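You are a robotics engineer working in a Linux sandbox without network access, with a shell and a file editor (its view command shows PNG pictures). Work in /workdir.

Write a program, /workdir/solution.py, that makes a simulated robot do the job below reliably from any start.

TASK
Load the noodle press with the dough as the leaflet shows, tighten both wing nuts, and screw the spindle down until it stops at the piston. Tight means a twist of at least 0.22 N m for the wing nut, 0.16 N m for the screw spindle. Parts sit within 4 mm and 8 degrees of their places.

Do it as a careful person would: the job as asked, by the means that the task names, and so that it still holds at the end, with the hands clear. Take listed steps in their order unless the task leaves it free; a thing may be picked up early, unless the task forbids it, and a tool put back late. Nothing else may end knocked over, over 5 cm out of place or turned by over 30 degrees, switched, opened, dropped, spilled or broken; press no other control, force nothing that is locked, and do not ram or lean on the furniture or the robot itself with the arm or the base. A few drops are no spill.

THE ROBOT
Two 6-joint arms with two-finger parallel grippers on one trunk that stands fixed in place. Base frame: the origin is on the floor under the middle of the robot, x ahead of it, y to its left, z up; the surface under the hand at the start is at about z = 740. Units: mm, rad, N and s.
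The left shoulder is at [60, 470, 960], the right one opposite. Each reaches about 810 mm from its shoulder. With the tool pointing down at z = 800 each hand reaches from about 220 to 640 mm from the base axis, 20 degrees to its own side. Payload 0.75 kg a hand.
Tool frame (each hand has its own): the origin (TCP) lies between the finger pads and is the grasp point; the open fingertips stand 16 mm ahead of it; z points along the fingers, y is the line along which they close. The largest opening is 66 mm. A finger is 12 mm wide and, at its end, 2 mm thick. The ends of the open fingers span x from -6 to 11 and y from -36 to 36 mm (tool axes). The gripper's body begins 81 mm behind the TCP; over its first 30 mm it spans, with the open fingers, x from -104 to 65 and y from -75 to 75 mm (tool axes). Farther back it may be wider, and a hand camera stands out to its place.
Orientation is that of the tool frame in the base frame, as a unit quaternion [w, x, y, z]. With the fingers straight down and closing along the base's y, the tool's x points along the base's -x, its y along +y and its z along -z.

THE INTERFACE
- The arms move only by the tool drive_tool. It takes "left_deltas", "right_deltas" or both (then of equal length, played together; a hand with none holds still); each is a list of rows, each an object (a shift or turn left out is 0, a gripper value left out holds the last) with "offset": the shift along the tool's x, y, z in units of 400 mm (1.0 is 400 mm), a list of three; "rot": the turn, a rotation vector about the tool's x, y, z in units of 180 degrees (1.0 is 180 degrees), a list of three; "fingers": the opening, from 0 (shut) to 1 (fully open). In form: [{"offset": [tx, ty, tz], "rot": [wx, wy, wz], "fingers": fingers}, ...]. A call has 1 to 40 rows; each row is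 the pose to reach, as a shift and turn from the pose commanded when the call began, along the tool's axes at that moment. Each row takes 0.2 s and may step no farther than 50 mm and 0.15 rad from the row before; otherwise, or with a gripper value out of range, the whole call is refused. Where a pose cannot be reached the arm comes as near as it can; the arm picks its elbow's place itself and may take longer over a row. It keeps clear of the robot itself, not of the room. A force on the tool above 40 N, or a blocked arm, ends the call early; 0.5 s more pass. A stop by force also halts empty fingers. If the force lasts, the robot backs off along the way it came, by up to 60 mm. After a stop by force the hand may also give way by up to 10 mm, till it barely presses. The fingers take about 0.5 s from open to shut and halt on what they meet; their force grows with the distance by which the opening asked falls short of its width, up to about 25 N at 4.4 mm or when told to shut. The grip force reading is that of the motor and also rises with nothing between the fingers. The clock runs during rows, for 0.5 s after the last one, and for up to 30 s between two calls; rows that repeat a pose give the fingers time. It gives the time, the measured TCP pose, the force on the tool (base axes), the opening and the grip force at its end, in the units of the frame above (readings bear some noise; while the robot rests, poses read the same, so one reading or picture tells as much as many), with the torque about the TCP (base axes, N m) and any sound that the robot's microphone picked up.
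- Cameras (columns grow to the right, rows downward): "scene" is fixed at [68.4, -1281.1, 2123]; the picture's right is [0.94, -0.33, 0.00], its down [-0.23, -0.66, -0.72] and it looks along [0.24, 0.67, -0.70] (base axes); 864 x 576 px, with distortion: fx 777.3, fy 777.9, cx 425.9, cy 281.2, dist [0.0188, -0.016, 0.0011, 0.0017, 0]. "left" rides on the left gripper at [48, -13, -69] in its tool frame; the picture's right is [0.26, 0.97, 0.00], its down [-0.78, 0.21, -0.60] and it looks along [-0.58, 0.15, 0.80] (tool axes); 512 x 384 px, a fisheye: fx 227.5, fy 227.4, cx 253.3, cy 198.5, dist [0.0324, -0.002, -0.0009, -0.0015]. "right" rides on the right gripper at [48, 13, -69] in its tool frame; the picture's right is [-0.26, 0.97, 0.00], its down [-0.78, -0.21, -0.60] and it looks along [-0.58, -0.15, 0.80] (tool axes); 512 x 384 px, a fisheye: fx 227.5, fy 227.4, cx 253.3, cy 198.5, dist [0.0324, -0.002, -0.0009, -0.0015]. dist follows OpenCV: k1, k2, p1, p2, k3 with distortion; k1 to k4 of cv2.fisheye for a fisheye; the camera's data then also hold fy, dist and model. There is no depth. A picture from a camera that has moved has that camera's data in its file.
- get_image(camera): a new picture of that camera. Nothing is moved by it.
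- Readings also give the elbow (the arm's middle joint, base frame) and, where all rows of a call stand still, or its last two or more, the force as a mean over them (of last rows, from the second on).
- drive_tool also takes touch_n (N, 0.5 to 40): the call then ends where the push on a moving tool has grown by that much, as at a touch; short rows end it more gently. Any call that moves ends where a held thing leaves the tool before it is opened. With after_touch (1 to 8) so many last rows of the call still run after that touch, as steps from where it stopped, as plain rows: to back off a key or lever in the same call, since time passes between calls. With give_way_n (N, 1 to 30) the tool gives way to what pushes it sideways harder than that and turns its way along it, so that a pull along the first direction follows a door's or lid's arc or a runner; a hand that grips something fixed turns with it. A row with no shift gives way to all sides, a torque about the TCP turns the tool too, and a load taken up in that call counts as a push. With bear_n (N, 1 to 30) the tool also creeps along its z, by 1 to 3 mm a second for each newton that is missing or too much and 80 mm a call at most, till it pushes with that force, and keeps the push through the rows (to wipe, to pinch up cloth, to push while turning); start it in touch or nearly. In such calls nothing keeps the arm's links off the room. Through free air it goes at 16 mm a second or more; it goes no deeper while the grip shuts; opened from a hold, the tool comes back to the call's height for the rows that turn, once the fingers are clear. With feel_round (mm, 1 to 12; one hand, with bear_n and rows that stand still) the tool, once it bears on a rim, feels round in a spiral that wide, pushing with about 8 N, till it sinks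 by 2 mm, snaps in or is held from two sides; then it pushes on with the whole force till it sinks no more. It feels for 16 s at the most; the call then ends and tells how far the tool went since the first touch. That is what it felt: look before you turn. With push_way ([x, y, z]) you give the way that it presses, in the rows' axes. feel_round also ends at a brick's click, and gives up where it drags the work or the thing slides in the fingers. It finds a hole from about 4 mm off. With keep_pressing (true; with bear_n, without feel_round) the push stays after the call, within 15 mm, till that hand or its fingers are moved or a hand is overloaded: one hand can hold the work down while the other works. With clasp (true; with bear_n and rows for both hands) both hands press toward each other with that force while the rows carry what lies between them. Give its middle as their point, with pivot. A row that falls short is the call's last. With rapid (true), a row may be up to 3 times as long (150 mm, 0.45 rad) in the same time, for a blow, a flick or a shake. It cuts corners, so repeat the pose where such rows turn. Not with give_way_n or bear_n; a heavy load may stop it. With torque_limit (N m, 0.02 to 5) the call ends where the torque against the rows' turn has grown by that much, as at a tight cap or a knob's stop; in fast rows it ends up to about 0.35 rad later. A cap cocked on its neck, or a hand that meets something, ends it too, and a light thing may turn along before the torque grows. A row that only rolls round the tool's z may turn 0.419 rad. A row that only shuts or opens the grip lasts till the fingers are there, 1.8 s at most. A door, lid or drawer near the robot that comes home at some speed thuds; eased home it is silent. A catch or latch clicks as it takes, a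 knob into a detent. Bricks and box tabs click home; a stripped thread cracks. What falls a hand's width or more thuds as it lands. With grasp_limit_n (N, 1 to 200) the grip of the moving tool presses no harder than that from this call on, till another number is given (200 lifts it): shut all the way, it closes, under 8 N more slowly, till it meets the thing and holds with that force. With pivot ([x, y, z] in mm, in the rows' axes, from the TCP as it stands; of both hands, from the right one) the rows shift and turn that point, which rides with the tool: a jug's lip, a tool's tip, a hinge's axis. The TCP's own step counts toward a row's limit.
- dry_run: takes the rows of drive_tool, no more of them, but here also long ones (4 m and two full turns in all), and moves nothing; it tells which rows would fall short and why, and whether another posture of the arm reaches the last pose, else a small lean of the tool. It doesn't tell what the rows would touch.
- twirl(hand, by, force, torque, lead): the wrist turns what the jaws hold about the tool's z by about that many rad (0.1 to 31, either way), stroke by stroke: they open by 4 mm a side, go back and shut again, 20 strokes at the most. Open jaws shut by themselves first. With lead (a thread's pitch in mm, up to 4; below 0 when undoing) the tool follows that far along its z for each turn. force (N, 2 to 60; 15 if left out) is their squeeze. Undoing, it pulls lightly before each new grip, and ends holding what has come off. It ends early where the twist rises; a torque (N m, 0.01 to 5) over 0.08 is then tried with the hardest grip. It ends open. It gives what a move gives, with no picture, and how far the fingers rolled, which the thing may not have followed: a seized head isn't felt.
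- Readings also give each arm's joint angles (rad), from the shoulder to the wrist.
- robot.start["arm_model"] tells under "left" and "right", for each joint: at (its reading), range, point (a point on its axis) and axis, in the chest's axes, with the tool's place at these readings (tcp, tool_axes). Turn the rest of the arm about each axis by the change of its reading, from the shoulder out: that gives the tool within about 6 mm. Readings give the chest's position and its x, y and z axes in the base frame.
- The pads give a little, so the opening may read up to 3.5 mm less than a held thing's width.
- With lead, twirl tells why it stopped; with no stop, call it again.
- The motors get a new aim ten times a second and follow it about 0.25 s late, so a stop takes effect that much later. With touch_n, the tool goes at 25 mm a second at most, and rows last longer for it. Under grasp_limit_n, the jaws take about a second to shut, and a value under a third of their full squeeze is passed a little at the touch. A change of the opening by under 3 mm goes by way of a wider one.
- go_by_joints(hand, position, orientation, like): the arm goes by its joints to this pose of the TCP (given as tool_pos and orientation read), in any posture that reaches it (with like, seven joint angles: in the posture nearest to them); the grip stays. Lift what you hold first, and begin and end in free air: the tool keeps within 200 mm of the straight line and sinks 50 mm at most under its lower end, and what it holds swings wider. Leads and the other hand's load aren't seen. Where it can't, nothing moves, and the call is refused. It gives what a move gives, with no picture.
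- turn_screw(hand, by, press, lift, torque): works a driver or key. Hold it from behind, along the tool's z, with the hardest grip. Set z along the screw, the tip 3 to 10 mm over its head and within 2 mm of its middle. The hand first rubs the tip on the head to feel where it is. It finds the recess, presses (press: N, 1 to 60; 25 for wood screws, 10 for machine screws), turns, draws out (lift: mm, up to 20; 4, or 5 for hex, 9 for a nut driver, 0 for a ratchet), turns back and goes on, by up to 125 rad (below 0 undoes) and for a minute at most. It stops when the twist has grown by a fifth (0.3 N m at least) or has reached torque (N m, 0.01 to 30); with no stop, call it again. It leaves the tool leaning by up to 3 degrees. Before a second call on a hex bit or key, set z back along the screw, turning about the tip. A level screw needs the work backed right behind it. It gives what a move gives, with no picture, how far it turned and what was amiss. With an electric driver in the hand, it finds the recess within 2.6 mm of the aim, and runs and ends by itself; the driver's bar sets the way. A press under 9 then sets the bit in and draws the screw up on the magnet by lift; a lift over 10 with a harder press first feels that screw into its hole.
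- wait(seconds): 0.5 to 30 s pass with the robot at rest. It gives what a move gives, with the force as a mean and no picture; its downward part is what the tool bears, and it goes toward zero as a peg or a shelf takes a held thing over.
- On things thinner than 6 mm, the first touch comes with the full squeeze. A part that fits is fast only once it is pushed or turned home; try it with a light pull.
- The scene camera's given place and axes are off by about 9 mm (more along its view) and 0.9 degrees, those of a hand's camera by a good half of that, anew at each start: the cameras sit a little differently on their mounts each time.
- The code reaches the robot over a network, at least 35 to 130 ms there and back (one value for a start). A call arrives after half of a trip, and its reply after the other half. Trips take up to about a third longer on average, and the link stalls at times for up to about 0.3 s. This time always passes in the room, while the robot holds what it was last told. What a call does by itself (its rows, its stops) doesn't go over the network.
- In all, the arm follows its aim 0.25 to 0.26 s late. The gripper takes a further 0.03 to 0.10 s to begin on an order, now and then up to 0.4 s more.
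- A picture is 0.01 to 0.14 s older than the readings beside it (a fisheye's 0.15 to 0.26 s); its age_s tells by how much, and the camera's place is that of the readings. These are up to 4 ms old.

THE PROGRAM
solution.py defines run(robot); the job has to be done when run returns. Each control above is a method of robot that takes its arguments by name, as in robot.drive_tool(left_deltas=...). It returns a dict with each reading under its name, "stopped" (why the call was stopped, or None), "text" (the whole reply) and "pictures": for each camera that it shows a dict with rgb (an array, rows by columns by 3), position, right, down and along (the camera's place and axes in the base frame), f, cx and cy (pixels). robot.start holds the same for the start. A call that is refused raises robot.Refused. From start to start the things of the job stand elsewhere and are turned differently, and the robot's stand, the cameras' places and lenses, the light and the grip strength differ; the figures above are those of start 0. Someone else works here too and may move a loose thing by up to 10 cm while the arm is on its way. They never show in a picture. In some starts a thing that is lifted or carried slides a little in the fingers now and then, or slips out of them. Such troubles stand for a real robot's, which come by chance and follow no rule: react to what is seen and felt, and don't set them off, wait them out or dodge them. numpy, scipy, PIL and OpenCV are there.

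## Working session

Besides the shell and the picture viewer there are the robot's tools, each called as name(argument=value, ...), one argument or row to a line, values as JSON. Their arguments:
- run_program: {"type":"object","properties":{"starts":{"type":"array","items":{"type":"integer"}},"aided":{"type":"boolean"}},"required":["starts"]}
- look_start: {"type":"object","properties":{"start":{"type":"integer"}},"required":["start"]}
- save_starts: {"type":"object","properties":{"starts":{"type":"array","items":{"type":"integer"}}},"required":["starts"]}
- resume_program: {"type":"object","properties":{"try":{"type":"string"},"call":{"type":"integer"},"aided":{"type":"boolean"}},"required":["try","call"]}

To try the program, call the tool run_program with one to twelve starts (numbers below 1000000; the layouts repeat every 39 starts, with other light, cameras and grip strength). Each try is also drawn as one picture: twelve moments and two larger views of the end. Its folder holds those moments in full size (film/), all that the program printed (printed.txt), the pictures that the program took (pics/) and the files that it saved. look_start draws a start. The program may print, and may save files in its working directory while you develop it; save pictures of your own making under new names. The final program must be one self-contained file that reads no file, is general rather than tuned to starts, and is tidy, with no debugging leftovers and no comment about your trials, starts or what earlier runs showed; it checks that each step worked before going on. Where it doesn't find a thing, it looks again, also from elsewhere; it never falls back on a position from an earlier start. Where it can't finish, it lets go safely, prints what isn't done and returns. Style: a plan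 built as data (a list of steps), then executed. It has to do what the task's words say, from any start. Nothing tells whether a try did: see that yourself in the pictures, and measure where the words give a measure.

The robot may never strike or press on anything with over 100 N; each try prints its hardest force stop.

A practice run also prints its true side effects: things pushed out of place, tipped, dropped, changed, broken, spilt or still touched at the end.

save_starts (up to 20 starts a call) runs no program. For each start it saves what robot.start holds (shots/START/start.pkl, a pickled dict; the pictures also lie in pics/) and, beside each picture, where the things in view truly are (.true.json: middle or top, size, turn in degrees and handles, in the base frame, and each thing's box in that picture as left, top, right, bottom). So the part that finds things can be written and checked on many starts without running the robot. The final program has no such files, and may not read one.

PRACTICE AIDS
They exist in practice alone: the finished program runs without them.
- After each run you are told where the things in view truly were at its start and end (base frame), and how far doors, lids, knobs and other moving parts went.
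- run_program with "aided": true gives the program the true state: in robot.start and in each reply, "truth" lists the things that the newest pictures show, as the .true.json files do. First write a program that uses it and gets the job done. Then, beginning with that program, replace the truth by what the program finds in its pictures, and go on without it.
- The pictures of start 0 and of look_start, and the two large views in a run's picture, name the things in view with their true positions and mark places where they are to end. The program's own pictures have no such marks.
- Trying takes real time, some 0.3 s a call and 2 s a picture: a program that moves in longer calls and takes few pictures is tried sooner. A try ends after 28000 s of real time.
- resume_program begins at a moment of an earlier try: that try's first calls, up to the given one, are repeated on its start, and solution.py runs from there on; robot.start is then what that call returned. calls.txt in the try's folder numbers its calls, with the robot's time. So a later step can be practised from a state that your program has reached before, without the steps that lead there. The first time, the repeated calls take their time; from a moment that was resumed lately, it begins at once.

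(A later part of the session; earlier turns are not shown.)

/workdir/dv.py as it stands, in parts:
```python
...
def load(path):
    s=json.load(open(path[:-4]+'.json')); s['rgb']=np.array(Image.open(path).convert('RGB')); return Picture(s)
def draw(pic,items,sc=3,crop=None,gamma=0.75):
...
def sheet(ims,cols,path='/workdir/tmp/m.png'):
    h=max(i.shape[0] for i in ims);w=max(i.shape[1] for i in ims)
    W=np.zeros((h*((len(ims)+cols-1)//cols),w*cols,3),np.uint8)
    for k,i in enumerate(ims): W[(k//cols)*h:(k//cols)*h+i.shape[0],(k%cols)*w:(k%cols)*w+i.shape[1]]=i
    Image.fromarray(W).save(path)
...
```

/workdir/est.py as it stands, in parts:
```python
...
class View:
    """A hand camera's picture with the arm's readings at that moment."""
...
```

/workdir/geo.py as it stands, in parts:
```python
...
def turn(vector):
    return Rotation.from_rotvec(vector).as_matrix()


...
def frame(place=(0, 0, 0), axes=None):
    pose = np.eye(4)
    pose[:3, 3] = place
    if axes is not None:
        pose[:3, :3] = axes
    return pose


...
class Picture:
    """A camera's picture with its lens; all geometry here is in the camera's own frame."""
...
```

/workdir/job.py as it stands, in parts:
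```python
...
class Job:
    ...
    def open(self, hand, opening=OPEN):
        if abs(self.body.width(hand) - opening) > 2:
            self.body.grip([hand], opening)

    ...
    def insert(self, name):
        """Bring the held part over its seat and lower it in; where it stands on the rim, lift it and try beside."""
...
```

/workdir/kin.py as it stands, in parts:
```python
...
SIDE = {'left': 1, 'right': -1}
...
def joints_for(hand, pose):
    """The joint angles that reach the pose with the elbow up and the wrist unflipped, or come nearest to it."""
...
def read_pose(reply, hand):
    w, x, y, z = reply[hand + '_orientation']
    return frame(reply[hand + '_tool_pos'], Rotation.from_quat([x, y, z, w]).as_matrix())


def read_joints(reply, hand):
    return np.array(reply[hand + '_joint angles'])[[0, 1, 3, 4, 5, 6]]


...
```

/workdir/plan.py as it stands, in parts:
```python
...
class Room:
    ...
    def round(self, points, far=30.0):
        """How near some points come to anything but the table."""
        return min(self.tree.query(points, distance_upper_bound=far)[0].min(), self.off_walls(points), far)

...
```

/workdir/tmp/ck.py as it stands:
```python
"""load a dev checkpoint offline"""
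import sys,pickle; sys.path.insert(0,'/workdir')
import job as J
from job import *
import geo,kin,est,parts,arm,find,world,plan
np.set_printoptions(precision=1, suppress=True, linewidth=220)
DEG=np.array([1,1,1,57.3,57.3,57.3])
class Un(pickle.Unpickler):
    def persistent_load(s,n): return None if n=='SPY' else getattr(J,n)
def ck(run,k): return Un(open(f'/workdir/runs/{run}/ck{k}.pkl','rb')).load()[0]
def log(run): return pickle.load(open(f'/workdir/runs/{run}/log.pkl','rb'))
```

```bash
cd /workdir && ls -la runs/031_start*/ runs/030_start4 && cat > tmp/lag.py <<'E'
import sys,pickle,glob,os; sys.path.insert(0,'/workdir')
from kin import *
np.set_printoptions(precision=1, suppress=True, linewidth=220)
def seqs(run):
    """per hand: list of (rows of commanded joints, reading joints, force, width, finger force)"""
    L=pickle.load(open(f'/workdir/runs/{run}/log.pkl','rb')); cmd={h:read_pose(L[0][2],h) for h in SIDE}; out={h:[] for h in SIDE}; ok={h:False for h in SIDE}
    for n,kw,r in L[1:]:
        if n=='go_by_joints':
            h=kw['hand']; w,x,y,z=kw['orientation']; cmd[h]=frame(kw['position'],Rotation.from_quat([x,y,z,w]).as_matrix()); ok[h]=True
        if n=='drive_tool':
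            for h in SIDE:
                if h+'_deltas' in kw:
                    P=[cmd[h]@frame(np.array(d['offset'])*400,turn(np.array(d['rot'])*math.pi)) for d in kw[h+'_deltas']]
                    Q=np.array([joints_for(h,p) for p in [cmd[h]]+P]); cmd[h]=P[-1]
                    if r['stopped']: cmd[h]=read_pose(r,h)
                    out[h].append(dict(Q=Q,q=joints_for(h,read_pose(r,h)),qr=read_joints(r,h),F=r[h+'_force'],w=r[h+'_grip_width'],ff=r[h+'_finger_force'],stop=r['stopped'],two=len([k for k in kw if 'deltas' in k])>1,t=r['time']))
    return out
if __name__=='__main__':
    D={}
    for run in sorted(glob.glob('/workdir/runs/03[1-9]_*/log.pkl')):
        run=run.split('/')[-2]; D[run]=seqs(run); print(run,[len(v) for v in D[run].values()])
    pickle.dump(D,open('/workdir/tmp/lag.pkl','wb'))
    for c in D['031_start0']['left']:
        Q=c['Q']; print(f"{c['t']:.0f}",len(Q),np.round(Q[-1],2)*10,'last',(Q[-1]-Q[max(-4,-len(Q))])*1000,'err',(c['q']-Q[-1])*1000,c['F'],c['ff'])
E
python3 tmp/lag.py
```

```text
runs/030_start4:
total 10884
drwxr-xr-x  2 agent agent    4096 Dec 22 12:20 .
drwxr-xr-x 56 agent agent    4096 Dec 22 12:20 ..
-rw-r--r--  1 agent agent     607 Jan  1  1970 calls.txt
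-rw-r--r--  1 agent agent 1274123 Jan  1  1970 film.png
-rw-r--r--  1 agent agent 9813445 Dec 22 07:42 log.pkl
-rw-r--r--  1 agent agent       0 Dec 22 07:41 printed.txt
-rw-r--r--  1 agent agent   40139 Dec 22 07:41 solution.py

runs/031_start0/:
total 33532
drwxr-xr-x  2 agent agent     4096 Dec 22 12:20 .
drwxr-xr-x 56 agent agent     4096 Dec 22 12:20 ..
-rw-r--r--  1 agent agent     2571 Jan  1  1970 calls.txt
-rw-r--r--  1 agent agent  2685769 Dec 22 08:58 ck0.pkl
-rw-r--r--  1 agent agent   109176 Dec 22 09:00 ck1.pkl
-rw-r--r--  1 agent agent   168005 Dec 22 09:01 ck2.pkl
-rw-r--r--  1 agent agent   240923 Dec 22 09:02 ck3.pkl
-rw-r--r--  1 agent agent   328265 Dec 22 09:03 ck4.pkl
-rw-r--r--  1 agent agent   429930 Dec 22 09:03 ck5.pkl
-rw-r--r--  1 agent agent   523009 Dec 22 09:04 ck6.pkl
-rw-r--r--  1 agent agent  1308812 Jan  1  1970 film.png
-rw-r--r--  1 agent agent 28405213 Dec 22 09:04 log.pkl
-rw-r--r--  1 agent agent       56 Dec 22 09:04 printed.txt
-rw-r--r--  1 agent agent    94017 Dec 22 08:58 solution.py
-rw-r--r--  1 agent agent     9738 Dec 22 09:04 trace.txt

runs/031_start21/:
total 4564
drwxr-xr-x  2 agent agent    4096 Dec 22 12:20 .
drwxr-xr-x 56 agent agent    4096 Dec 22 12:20 ..
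-rw-r--r--  1 agent agent    3946 Jan  1  1970 calls.txt
-rw-r--r--  1 agent agent 2685764 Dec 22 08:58 ck0.pkl
-rw-r--r--  1 agent agent  108783 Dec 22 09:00 ck1.pkl
-rw-r--r--  1 agent agent  167457 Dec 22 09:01 ck2.pkl
-rw-r--r--  1 agent agent  240483 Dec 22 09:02 ck3.pkl
-rw-r--r--  1 agent agent 1339903 Jan  1  1970 film.png
-rw-r--r--  1 agent agent     361 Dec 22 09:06 printed.txt
-rw-r--r--  1 agent agent   94017 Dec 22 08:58 solution.py
-rw-r--r--  1 agent agent    8964 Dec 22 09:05 trace.txt

runs/031_start35/:
total 33584
drwxr-xr-x  2 agent agent     4096 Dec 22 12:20 .
drwxr-xr-x 56 agent agent     4096 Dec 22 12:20 ..
-rw-r--r--  1 agent agent     2613 Jan  1  1970 calls.txt
-rw-r--r--  1 agent agent  2685514 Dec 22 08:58 ck0.pkl
-rw-r--r--  1 agent agent   109032 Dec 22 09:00 ck1.pkl
-rw-r--r--  1 agent agent   168000 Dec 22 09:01 ck2.pkl
-rw-r--r--  1 agent agent   240920 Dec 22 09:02 ck3.pkl
-rw-r--r--  1 agent agent   328328 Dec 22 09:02 ck4.pkl
-rw-r--r--  1 agent agent   430074 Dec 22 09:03 ck5.pkl
-rw-r--r--  1 agent agent   523005 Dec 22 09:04 ck6.pkl
-rw-r--r--  1 agent agent  1356507 Jan  1  1970 film.png
-rw-r--r--  1 agent agent 28408616 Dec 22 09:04 log.pkl
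-rw-r--r--  1 agent agent       56 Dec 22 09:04 printed.txt
-rw-r--r--  1 agent agent    94017 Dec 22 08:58 solution.py
-rw-r--r--  1 agent agent    10020 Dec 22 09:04 trace.txt

runs/031_start8/:
total 39176
drwxr-xr-x  2 agent agent     4096 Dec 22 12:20 .
drwxr-xr-x 56 agent agent     4096 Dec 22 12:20 ..
-rw-r--r--  1 agent agent     3017 Jan  1  1970 calls.txt
-rw-r--r--  1 agent agent  2685898 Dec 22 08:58 ck0.pkl
-rw-r--r--  1 agent agent   109328 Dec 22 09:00 ck1.pkl
-rw-r--r--  1 agent agent   168031 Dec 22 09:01 ck2.pkl
-rw-r--r--  1 agent agent   240946 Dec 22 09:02 ck3.pkl
-rw-r--r--  1 agent agent   429896 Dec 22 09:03 ck4.pkl
-rw-r--r--  1 agent agent   547446 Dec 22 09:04 ck5.pkl
-rw-r--r--  1 agent agent   650793 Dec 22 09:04 ck6.pkl
-rw-r--r--  1 agent agent  1376227 Jan  1  1970 film.png
-rw-r--r--  1 agent agent 33773239 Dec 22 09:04 log.pkl
-rw-r--r--  1 agent agent      181 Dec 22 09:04 printed.txt
-rw-r--r--  1 agent agent    94017 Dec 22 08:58 solution.py
-rw-r--r--  1 agent agent    11086 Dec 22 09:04 trace.txt
031_start0 [64, 16]
031_start35 [66, 16]
031_start8 [75, 16]
6 13 [ 3.2 -2.6 18.7  0.  15.2  3.2] last [-74.  -70.3  75.    0.1  -5.3 -73.3] err [ 4.5 18.3  3.2  5.2  3.4  6.1] [4.9, -2.2, 2.2] 0.0
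11 7 [ 4.8 -1.8 17.9  0.  15.2  4.8] last [ 51.2  20.7 -20.5  -0.   -0.4  51.2] err [-5.7  4.1 16.4  3.1  0.8 -5.8] [-3.4, 2.3, -2.5] 0.1
14 11 [ 2.8  3.1 11.9  0.  13.6  2.8] last [-28.2  71.8 -86.2   0.  -22.4 -28.2] err [ 6.6  9.2 14.2  0.3  7.5  6.4] [-6.9, 1.4, -2.3] 0.1
17 14 [ 7.   4.9  8.9  0.  15.3 17.5] last [ 40.7  18.  -29.5   0.   16.3 145.2] err [-5.4  6.6 19.6  0.7 -1.6 -4. ] [-3.2, 2.1, -0.7] 0.1
21 15 [ 6.8  2.4 12.8  0.  13.9  5.1] last [  -1.   -20.6   33.     0.   -11.8 -110.9] err [ 4.3 29.3  3.9  0.2  1.8  5.1] [6.7, -5.1, 2.3] 0.1
23 8 [ 9.   3.1 11.6  0.  16.5  6.4] last [ 54.6  11.6 -24.8  -0.   64.1  31.7] err [-6.3  5.1 20.   1.  -6.1 -4.8] [-2.7, 4.3, -1.9] 0.1
27 15 [ 7.9  6.   6.8  0.  17.3 -6.9] last [  -8.8   26.4  -43.1    0.     7.5 -118.7] err [ 4.8  7.3 20.1 -0.5 -1.7  8. ] [-7.6, 8.0, -4.3] 0.0
31 17 [ 3.2 -2.6 18.7  0.  15.2  3.3] last [-36.6 -63.7  89.3   0.  -16.2  76.9] err [ 5.7 21.2  2.7  0.1 -1.6 -6.8] [4.2, -1.7, 2.1] 0.0
84 21 [ 0.7  8.5 12.3 10.5  9.6 13.2] last [-12.8  56.4 -31.7  53.6 -28.8  51.2] err [  5.4  13.3   7.3 -12.9   6.8  -2.9] [-7.5, 0.9, 2.1] 0.0
87 12 [ 0.6  9.2 12.3 10.9  9.3 12.4] last [  0.   15.9  -3.5   7.8  -6.1 -13.4] err [  5.2  10.4  12.9 -13.7   0.4  14.8] [-6.3, 0.6, 2.3] 0.1
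90 8 [ 0.6  9.1 12.4 10.9  9.3 12.3] last [ 0.  10.6 -9.3  6.3 -5.4 -8.9] err [  5.1   9.9  12.2 -13.5   2.2  11.6] [-5.9, 0.7, 3.0] 0.0
91 3 [ 0.6  9.1 12.4 10.9  9.3 12.3] last [0. 0. 0. 0. 0. 0.] err [ 5.3 10.1 14.2 -1.1 -5.1 -0.6] [-3.3, -1.2, 2.5] 25.0
92 6 [ 0.6  8.1 12.6 10.4  9.6 13.1] last [ -0.  -34.2   3.2 -18.7  16.2  33.3] err [  4.3  43.3  -0.   -2.6  -2.3 -10.4] [8.9, -0.6, -4.2] 24.7
102 41 [ 10.5   4.8  14.2  -7.3  10.7 -13.2] last [  72.7   80.9  -83.4 -132.5  -56.8 -217.3] err [-5.5  7.2 19.6 13.4 -1.   5.8] [-3.4, 6.0, 0.0] 24.8
104 10 [  9.8   8.2  11.   -9.1   8.7 -16.8] last [-18.   29.2 -26.7  -2.7 -15.8 -11.2] err [ 4.3 10.9 16.7 10.8  2.2  5. ] [-6.5, 7.6, 2.3] 25.0
106 8 [  9.8   8.4  11.4  -9.3   8.4 -16.3] last [ 0.   8.1  2.2 -7.1 -6.1 11. ] err [ 3.8 10.   5.7  8.1 -3.  -6.1] [0.0, -0.9, 1.6] 25.2
109 8 [  9.8   8.4  11.5  -9.4   8.4 -16.2] last [-0.   8.3  1.8 -7.1 -5.9 10.9] err [ 2.6 11.7  1.9  6.   3.5 -6. ] [0.5, -1.7, 2.1] 24.7
111 8 [  9.8   8.4  11.5  -9.4   8.3 -16.2] last [-0.   8.3  7.1 -7.1 -5.9 10.9] err [ 2.  13.8 -0.1  5.4  6.  -3.6] [-0.9, 0.3, 1.1] 25.0
113 8 [  9.8   8.4  11.5  -9.4   8.3 -16.2] last [ 0.   8.3  7.1 -7.1 -5.9 10.9] err [ 1.9  9.4  8.4  2.4 -2.  -0.9] [0.7, -1.0, 1.2] 25.1
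114 3 [  9.8   8.4  11.5  -9.4   8.3 -16.2] last [0. 0. 0. 0. 0. 0.] err [ 1.5  9.2  9.6  1.8 -3.7 -2.1] [-2.1, 3.2, 2.9] 0.0
116 6 [  9.8   7.5  11.1  -8.8   8.8 -17.1] last [ -0.  -25.5 -12.1  24.5  23.4 -39. ] err [ 1.5 40.  18.5 -1.2 -2.3  7.9] [0.5, -0.1, -3.1] 0.1
125 41 [ 6.9  1.1 20.1 -0.3  6.3 21.6] last [-28.8 -18.3  54.6  64.1 -42.9 282.4] err [  4.5  28.8  -1.3   0.4   5.6 -11.2] [3.8, -4.4, -1.4] 0.1
128 11 [ 6.2  2.1 21.4  1.5  3.9 28.8] last [ -4.7  58.6  14.7  26.5 -76.1  73.7] err [  4.1   3.8   0.8 -13.    3.8   4.7] [0.6, 0.3, 2.6] 0.1
129 3 [ 6.2  2.1 21.4  1.5  3.9 28.8] last [0. 0. 0. 0. 0. 0.] err [ 3.8  5.2  2.1 -1.   0.1  2.9] [0.9, -0.6, 2.5] 0.0
132 12 [ 6.2  3.  21.7  2.1  2.8 28.1] last [  0.   20.6   3.1  12.9 -23.6 -13.6] err [  0.3   3.7  -1.1  19.7  10.7 -18.7] [0.3, -0.4, 3.4] 0.0
133 3 [ 6.2  3.  21.7  2.1  2.8 28.1] last [0. 0. 0. 0. 0. 0.] err [  0.3   4.3   2.2  21.2   0.7 -19. ] [-1.1, 0.5, 6.0] 24.8
135 6 [ 6.2  1.8 21.4  1.5  3.9 28.7] last [ -0.  -44.1 -11.9 -20.4  56.6  22. ] err [  0.3  33.   13.8   8.    5.2 -11.2] [-0.1, 0.4, -6.5] 24.9
140 24 [ 7.2  9.1  5.8  2.  13.  26.1] last [  0.4  27.7  23.    0.1 -50.  -10.4] err [-5.4 14.8  7.5 -2.1  2.6  6.1] [-0.8, 0.3, -0.4] 24.6
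143 8 [ 7.2  8.7  6.6  2.1 12.3 26. ] last [  0.   -0.3  17.3   1.3 -16.7  -3.2] err [-4.6 50.6  7.4 -6.1  5.4  5.2] [9.4, -7.8, -3.8] 24.8
145 8 [ 7.2  9.   6.9  2.1 11.9 25.9] last [ -0.    8.9  22.5   1.5 -23.4  -4.7] err [-5.1 18.4 12.9 -4.  -1.7  3.3] [-6.9, 6.1, -2.8] 24.9
147 4 [ 7.2  8.6  7.2  2.1 11.7 25.9] last [ -0.3 -36.4  28.9   2.5 -28.6  -6. ] err [-5.5 42.7  9.2 -2.7  4.3 -0. ] [10.6, -9.5, -1.6] 25.0
148 3 [ 7.2  8.6  7.2  2.1 11.7 25.9] last [0. 0. 0. 0. 0. 0.] err [-5.  34.6 19.4  0.8 -8.2 -0.2] [9.0, -7.0, -0.4] 0.1
149 6 [ 7.2  8.8  5.8  2.  12.8 26.2] last [  0.   24.5 -65.2  -6.8  60.6  11.8] err [ -5.2   6.3  28.8   1.2  -7.2 -12.6] [-8.3, 8.3, -2.1] 0.0
154 14 [ 9.1  5.  18.5  8.3  2.7 20.1] last [   3.6   38.7   52.3   97.   -83.3 -105.2] err [-7.4  5.   2.2  3.8  8.7 -0.6] [0.2, -0.6, 3.3] 0.1
157 12 [ 9.1  5.8 18.5 10.9  2.2 17.4] last [ -0.   18.5  -3.3  58.8  -9.  -60.8] err [ -1.2   7.9   7.1  17.    5.2 -15.9] [-0.3, 0.8, 1.7] 0.0
159 3 [ 9.1  5.8 18.5 10.9  2.2 17.4] last [0. 0. 0. 0. 0. 0.] err [ -1.5   9.2   6.  -16.6   3.1  10.4] [-1.1, 2.0, 1.8] 14.7
160 6 [ 9.1  4.7 18.5  8.4  2.8 20.1] last [   0.   -40.4   -9.  -113.9   28.   118.8] err [-0.4 33.9 11.1  2.6 -4.7 -8.2] [0.8, -2.1, -4.2] 14.6
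163 13 [ 6.3  7.1  9.4  5.3 10.2 22.1] last [-35.   54.4 -19.6  27.5  -3.  -62.1] err [ 5.9 12.5  5.4 -9.   6.5  6.8] [-1.9, -0.1, 0.8] 14.1
166 8 [ 6.3  7.2  9.8  5.4  9.7 21.8] last [  0.    3.   11.3   4.5 -12.4  -8.4] err [ 5.8 16.   0.  -7.9  9.6  3.5] [-1.8, 0.8, 1.5] 14.7
168 8 [ 6.3  7.2 10.   5.5  9.4 21.7] last [  0.    5.4  15.4   6.8 -18.1 -12.4] err [ 1.4  9.2 10.  -1.2  1.7  1.2] [0.0, -0.6, 2.2] 14.4
170 6 [ 6.3  7.4 10.3  5.6  9.1 21.5] last [ -0.   10.6  10.5   6.2 -15.3 -11. ] err [ 1.6 14.9  5.7 -2.7  8.3  2.4] [-3.0, 1.3, 1.4] 15.2
176 3 [ 6.3  7.4 10.3  5.6  9.1 21.5] last [0. 0. 0. 0. 0. 0.] err [ 1.1 14.8  6.9 -0.6  6.  -1.3] [-2.5, 0.2, 1.8] 0.1
177 6 [ 6.3  6.9  9.4  5.2 10.  22.2] last [ -0.  -11.1 -38.  -15.3  43.1  28.6] err [ 1.7 47.9 21.5 -5.2  5.5 -1.7] [1.7, -0.7, -5.0] 0.1
186 41 [ 10.1   8.3   8.9  -1.1   8.2 -18.1] last [  31.9   40.3  -31.7  -45.7  -19.5 -305.1] err [-6.8  7.2 16.4  7.5 -5.2  3.1] [-0.5, 1.2, 1.1] 0.0
189 12 [ 10.9  11.2   6.   -2.3   8.  -27.3] last [   0.    93.7 -107.9   -0.8   12.3 -102.6] err [-1.5  8.  26.  -0.8 -3.3 10. ] [-5.8, 11.4, 0.8] 0.0
191 3 [ 10.9  11.2   6.   -2.3   8.  -27.3] last [0. 0. 0. 0. 0. 0.] err [-1.1  8.7 24.9 -1.1 -6.  10. ] [0.4, -1.1, 1.3] 0.0
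194 12 [ 10.9  11.7   6.2  -2.5   7.2 -26.9] last [ -0.   13.7  -9.2  -3.1 -11.1   4.3] err [-4.3 16.3  6.8  3.6  3.4 -6.3] [0.9, -1.8, 1.2] 0.2
195 3 [ 10.9  11.7   6.2  -2.5   7.2 -26.9] last [0. 0. 0. 0. 0. 0.] err [-4.4 17.5  4.5  4.   5.1 -6.1] [0.4, 1.7, 1.0] 24.8
197 6 [ 10.9  10.7   6.2  -2.2   7.9 -27.3] last [ -0.  -26.5 -17.9   7.7  30.9 -11. ] err [-3.5 53.  21.4  0.7  5.8  5.1] [1.3, -1.1, -5.4] 24.9
200 13 [  9.    7.1   9.   -4.5  10.3 -22.7] last [-34.3  62.1 -31.5  -5.1 -37.1  10.5] err [ 3.7  9.1 32.9  4.3  0.4 -1.4] [-6.8, 8.1, -2.7] 24.8
202 8 [  9.    7.3   9.5  -4.5   9.9 -22.6] last [ -0.    2.6  11.9  -7.2 -13.1   7.6] err [ 4.8 14.4  7.9 11.1  4.7 -7.3] [0.6, -0.7, 0.6] 24.9
204 8 [  9.    7.3   9.8  -4.6   9.5 -22.4] last [  0.    5.   16.   -6.2 -18.8  11.4] err [ 4.9 12.7 12.7  5.6  0.1 -2. ] [0.5, -0.6, -1.0] 24.7
206 6 [  9.    7.4  10.1  -4.8   9.1 -22.1] last [ -0.    6.8  15.6  -7.6 -20.2  13. ] err [ 4.2 11.5  7.   6.3  4.7 -2. ] [0.6, -0.8, 1.5] 24.2
207 3 [  9.    7.4  10.1  -4.8   9.1 -22.1] last [0. 0. 0. 0. 0. 0.] err [ 4.4 11.5  8.   5.9  3.9 -1.2] [-4.0, 3.8, 0.1] 0.0
209 6 [  9.    6.9   9.3  -4.4  10.  -22.8] last [  0.  -10.4 -39.4  14.2  44.7 -26.5] err [ 4.8 38.6 22.1 -2.3 -1.7 15.2] [1.1, -0.2, -3.6] 0.1
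217 33 [ 3.1 -2.7 18.7  0.2 14.9  3.2] last [-18.4 -34.9  92.7  12.2 -41.7  87.7] err [ -1.3  13.3   5.1   1.2   0.  -15.8] [4.7, -1.8, 1.6] 0.1
218 3 [ 3.1 -2.7 18.7  0.2 14.9  3.2] last [0. 0. 0. 0. 0. 0.] err [ 0.5 12.5  7.8 -0.2  0.5 -5.9] [1.5, -0.6, -0.5] 0.1
224 18 [ 3.6  8.9  9.  10.  13.9 13.6] last [  2.9  76.6 -64.1  65.5  -6.5  70.3] err [ -5.2   8.7  17.4 -11.4  -3.1  -7.1] [-6.3, 1.8, 0.7] 0.1
226 7 [ 4.2  9.3  9.3 10.2 13.1 13.5] last [ 26.   17.8  -0.5   7.8 -32.7  -0.6] err [ -3.4  14.8   2.2 -14.4   5.2   5.9] [-7.3, 2.9, 2.4] 0.1
234 3 [ 4.2  9.3  9.3 10.2 13.1 13.5] last [0. 0. 0. 0. 0. 0.] err [-3.  17.7  0.4 -8.1  4.2  4.2] [-1.1, 1.2, 1.4] 24.7
238 18 [ 7.6  5.7 15.5 12.9  7.1 13.2] last [ 57.6 -24.2  47.   46.7 -80.1  12.8] err [-21.   52.4   6.2  -4.5  -0.8  -6.5] [9.9, -6.6, -7.8] 25.6
240 8 [ 8.   5.8 16.  13.7  6.1 12.9] last [ -0.   18.4   1.8  12.4  -2.1 -15.4] err [-22.3   9.3   7.  -17.2   0.2  10. ] [-0.2, 6.9, 4.2] 25.6
241 3 [ 8.   5.8 16.  13.7  6.1 12.9] last [0. 0. 0. 0. 0. 0.] err [-23.2   9.6   7.8 -12.8   5.8   2.9] [-3.8, 2.1, -0.4] 0.0
243 6 [ 7.3  4.4 17.1 13.3  6.7 12.9] last [-37.  -67.3  62.1 -21.   30.9   0.7] err [ 4.8 32.9  5.3  3.2 -5.2 -0.7] [3.9, -4.9, -2.7] 0.0
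```

```bash
cd /workdir && grep -n "dough" runs/031_start8/trace.txt | cut -c1-170 | head -40; grep -n "dough" runs/031_start0/trace.txt | cut -c1-170;  grep -n "dough" runs/031_start35/trace.txt | cut -c1-170
```

```text
19:#29 t46   sight dough p12 0.91 [296.3 143. ] -0.0 d [ 0.3 -1. ] TRUE [304.0, 146.0] z0.0 yaw-131.0 tilt0
20:#29 t46   sight dough p12 0.80 [297.9 142.9] -0.0 d [ 1.6 -0.1] TRUE [304.0, 146.0] z0.0 yaw-131.0 tilt0
21:#29 t46   sight dough p12 0.98 [297.5 143.5] -0.0 d [-0.3  0.6] TRUE [304.0, 146.0] z0.0 yaw-131.0 tilt0
22:#29 t46  find dough True
91:#64 t130 STEP 3 put the dough into the barrel
92:#64 t130  plan dough left merit 9.7 lean 0 side 0 yaw -50
93:#66 t134   sight dough p26 0.80 [297.4 146.7] -75.0 d [-0.2  2.6] TRUE [304.0, 146.0] z0.0 yaw-131.0 tilt0
95:#68 t136   sight dough p27 0.66 [297.7 147. ] -75.0 d [0.3 0.3] TRUE [304.0, 146.0] z0.0 yaw-131.0 tilt0
97:#71 t140   held dough p28 0.48 d [-1.   0.3 -2.   2.   1.7 -0. ] 
98:#73 t144   held dough p29 0.38 d [ 0.3 -0.5 -0.5  1.  -0.  -0. ] 
99:#73 t144   held dough p29 0.40 d [ 0.3 -0.6 -0.5  1.4  0.  -0. ] 
100:#74 t145 RECOVER the dough is not to be made out in the fingers
101:#76 t147   held dough p30 0.41 d [ 0.6 -0.6 -0.5  1.3  0.6 -0. ] 
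104:#78 t149   held dough p31 0.42 d [-0.1  0.   0.1  0.4  0.  -0. ] 
107:#80 t151   held dough p32 0.31 d [-0.2 -0.1 -0.2 -0.3 -0.8 -0. ] 
108:#80 t151   held dough p32 0.30 d [-0.2 -0.2 -0.2 -0.2 -0.8 -0. ] 
109:#81 t153 RECOVER the dough is not to be made out in the fingers
110:#83 t158   held dough p33 0.47 d [-0.3  0.3  0.7  0.1 -0.2 -0. ] 
112:#87 t163   sight dough p34 0.68 [430.4 430.9] -150.1 d [0.4 0.9] TRUE [434.0, 432.0] z0.0 yaw154.0 tilt0
113:#87 t163  plan dough left merit 9.7 lean 0 side 0 yaw -50
114:#90 t170   sight dough p35 0.92 [430.9 430.9] -0.1 d [0.5 0.1] TRUE [434.0, 432.0] z0.0 yaw154.0 tilt0
116:#92 t173   sight dough p36 0.75 [431.  431.3] -0.1 d [0.1 0.4] TRUE [434.0, 432.0] z0.0 yaw154.0 tilt0
118:#95 t177   held dough p37 0.73 d [-2.  -0.4 -3.1  0.4 -1.4  0. ] 
119:#97 t184   held dough p38 0.42 d [ 0.4  0.5  0.5  2.3  2.1 -0. ] 
122:#99 t186   held dough p39 0.45 d [-0.2 -0.5  0.2  1.  -0.3 -0. ] 
125:#101 t188   held dough p40 0.45 d [ 1.1 -0.3 -1.   0.4  0.2 -0. ] 
127:#105 t193   rider dough p41 0.60 d [-0.1  0.4  1.7 -0.3  0.3  0. ] [-0.4 -0.1 88.7] tilt 0.4 TRUE [420.0, 70.0] z87.0 yaw-23.0 tilt0
128:#105 t193 STEP 4 set the piston on the dough
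19:#29 t48   sight dough p12 0.75 [341.7  22.1] -0.0 d [1.7 2.1] TRUE [346.0, 27.0] z0.0 yaw26.0 tilt0
20:#29 t48   sight dough p12 0.69 [341.8  22.4] 0.0 d [0.1 0.3] TRUE [346.0, 27.0] z0.0 yaw26.0 tilt0
21:#29 t48   sight dough p12 0.94 [341.7  22.9] -0.0 d [-0.1  0.5] TRUE [346.0, 27.0] z0.0 yaw26.0 tilt0
22:#29 t48  find dough True
93:#68 t149 STEP 3 put the dough into the barrel
94:#68 t149  plan dough left merit 5.2 lean -35 side 0 yaw 100
95:#70 t154   sight dough p26 0.91 [340.5  26.3] 105.0 d [-0.3  2.2] TRUE [346.0, 27.0] z0.0 yaw26.0 tilt0
97:#72 t157   sight dough p27 0.94 [340.4  26.7] 105.0 d [-0.1  0.4] TRUE [346.0, 27.0] z0.0 yaw26.0 tilt0
99:#75 t160   held dough p28 0.78 d [ 1.1  0.2 -0.9  0.2 -1.9  0.2] 
100:#77 t163   held dough p29 0.73 d [ 0.1 -0.1 -0.2  0.   0.   0. ] 
103:#79 t166   held dough p30 0.69 d [ 0.3 -0.1 -0.2 -0.   0.4 -0. ] 
106:#81 t168   held dough p31 0.76 d [ 0.1 -0.1  0.2  0.2  0.3  0.2] 
108:#85 t177   rider dough p32 0.77 d [-0.2 -0.3  1.2  1.4 -1.1 -0. ] [-0.9 -0.7 88.2] tilt 1.8 TRUE [518.0, 18.0] z87.0 yaw20.0 tilt0
109:#85 t177 STEP 4 set the piston on the dough
19:#29 t48   sight dough p12 0.87 [395.3 211.6] 0.0 d [-0.7 -0.4] TRUE [397.0, 212.0] z0.0 yaw-165.0 tilt0
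20:#29 t48   sight dough p12 0.98 [395.4 211.2] 0.0 d [ 0.  -0.4] TRUE [397.0, 212.0] z0.0 yaw-165.0 tilt0
21:#29 t48   sight dough p12 0.97 [395.5 211.2] 0.0 d [0.1 0. ] TRUE [397.0, 212.0] z0.0 yaw-165.0 tilt0
22:#29 t48  find dough True
92:#65 t133 STEP 3 put the dough into the barrel
93:#65 t133  plan dough left merit 4.1 lean -35 side 0 yaw 110
94:#67 t139   sight dough p26 0.97 [394.8 212.6] 45.0 d [-0.   0.3] TRUE [397.0, 212.0] z0.0 yaw-165.0 tilt0
96:#69 t142   sight dough p27 0.97 [394.6 212.7] 45.0 d [-0.3  0. ] TRUE [397.0, 212.0] z0.0 yaw-165.0 tilt0
98:#72 t146   held dough p28 0.91 d [ 0.1  0.3 -0.4  0.5 -1.   0.3] 
99:#74 t150   held dough p29 0.53 d [-1.1  0.1  1.5 -0.1 -1.5 -0. ] 
102:#76 t153   held dough p30 0.65 d [ 0.3  0.1 -1.4 -0.1  0.4 -0.1] 
105:#78 t155   held dough p31 0.64 d [-0.2  0.  -0.3  0.  -0.6  0. ] 
107:#82 t165   rider dough p32 0.57 d [ 1.3 -0.1  0.1  0.2  2.  -0. ] [ 1.3  0.5 87.1] tilt 2.0 TRUE [572.0, 21.0] z87.0 yaw-111.0 tilt0
108:#82 t165 STEP 4 set the piston on the dough
```

```bash
cd /workdir && cat > tmp/b.py <<'E'
import sys; sys.path.insert(0,'/workdir'); sys.path.insert(0,'/workdir/tmp')
from ck import *
from dv import draw,sheet
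def views(run):
    L=log(run); out=[]; last=None
    for n,kw,r in L:
        if 'left_tool_pos' in r: last=r
        if n=='get_image':
            h=kw['camera']; v=View(h,Picture(r['pictures'][h]),read_joints(last,h),read_pose(last,h),last[h+'_grip_width']); out.append(v)
    return out
if __name__=='__main__':
    ims=[]
    for run,ps in (('031_start8',(26,28,29,37,38)),('031_start0',(29,))):
        V=views(run)
        for p in ps: ims.append(draw(V[p-1].picture,[],2,(120,60,390,300),1))
    sheet(ims,3)
E
python3 tmp/b.py
```

```text
(no output)
```

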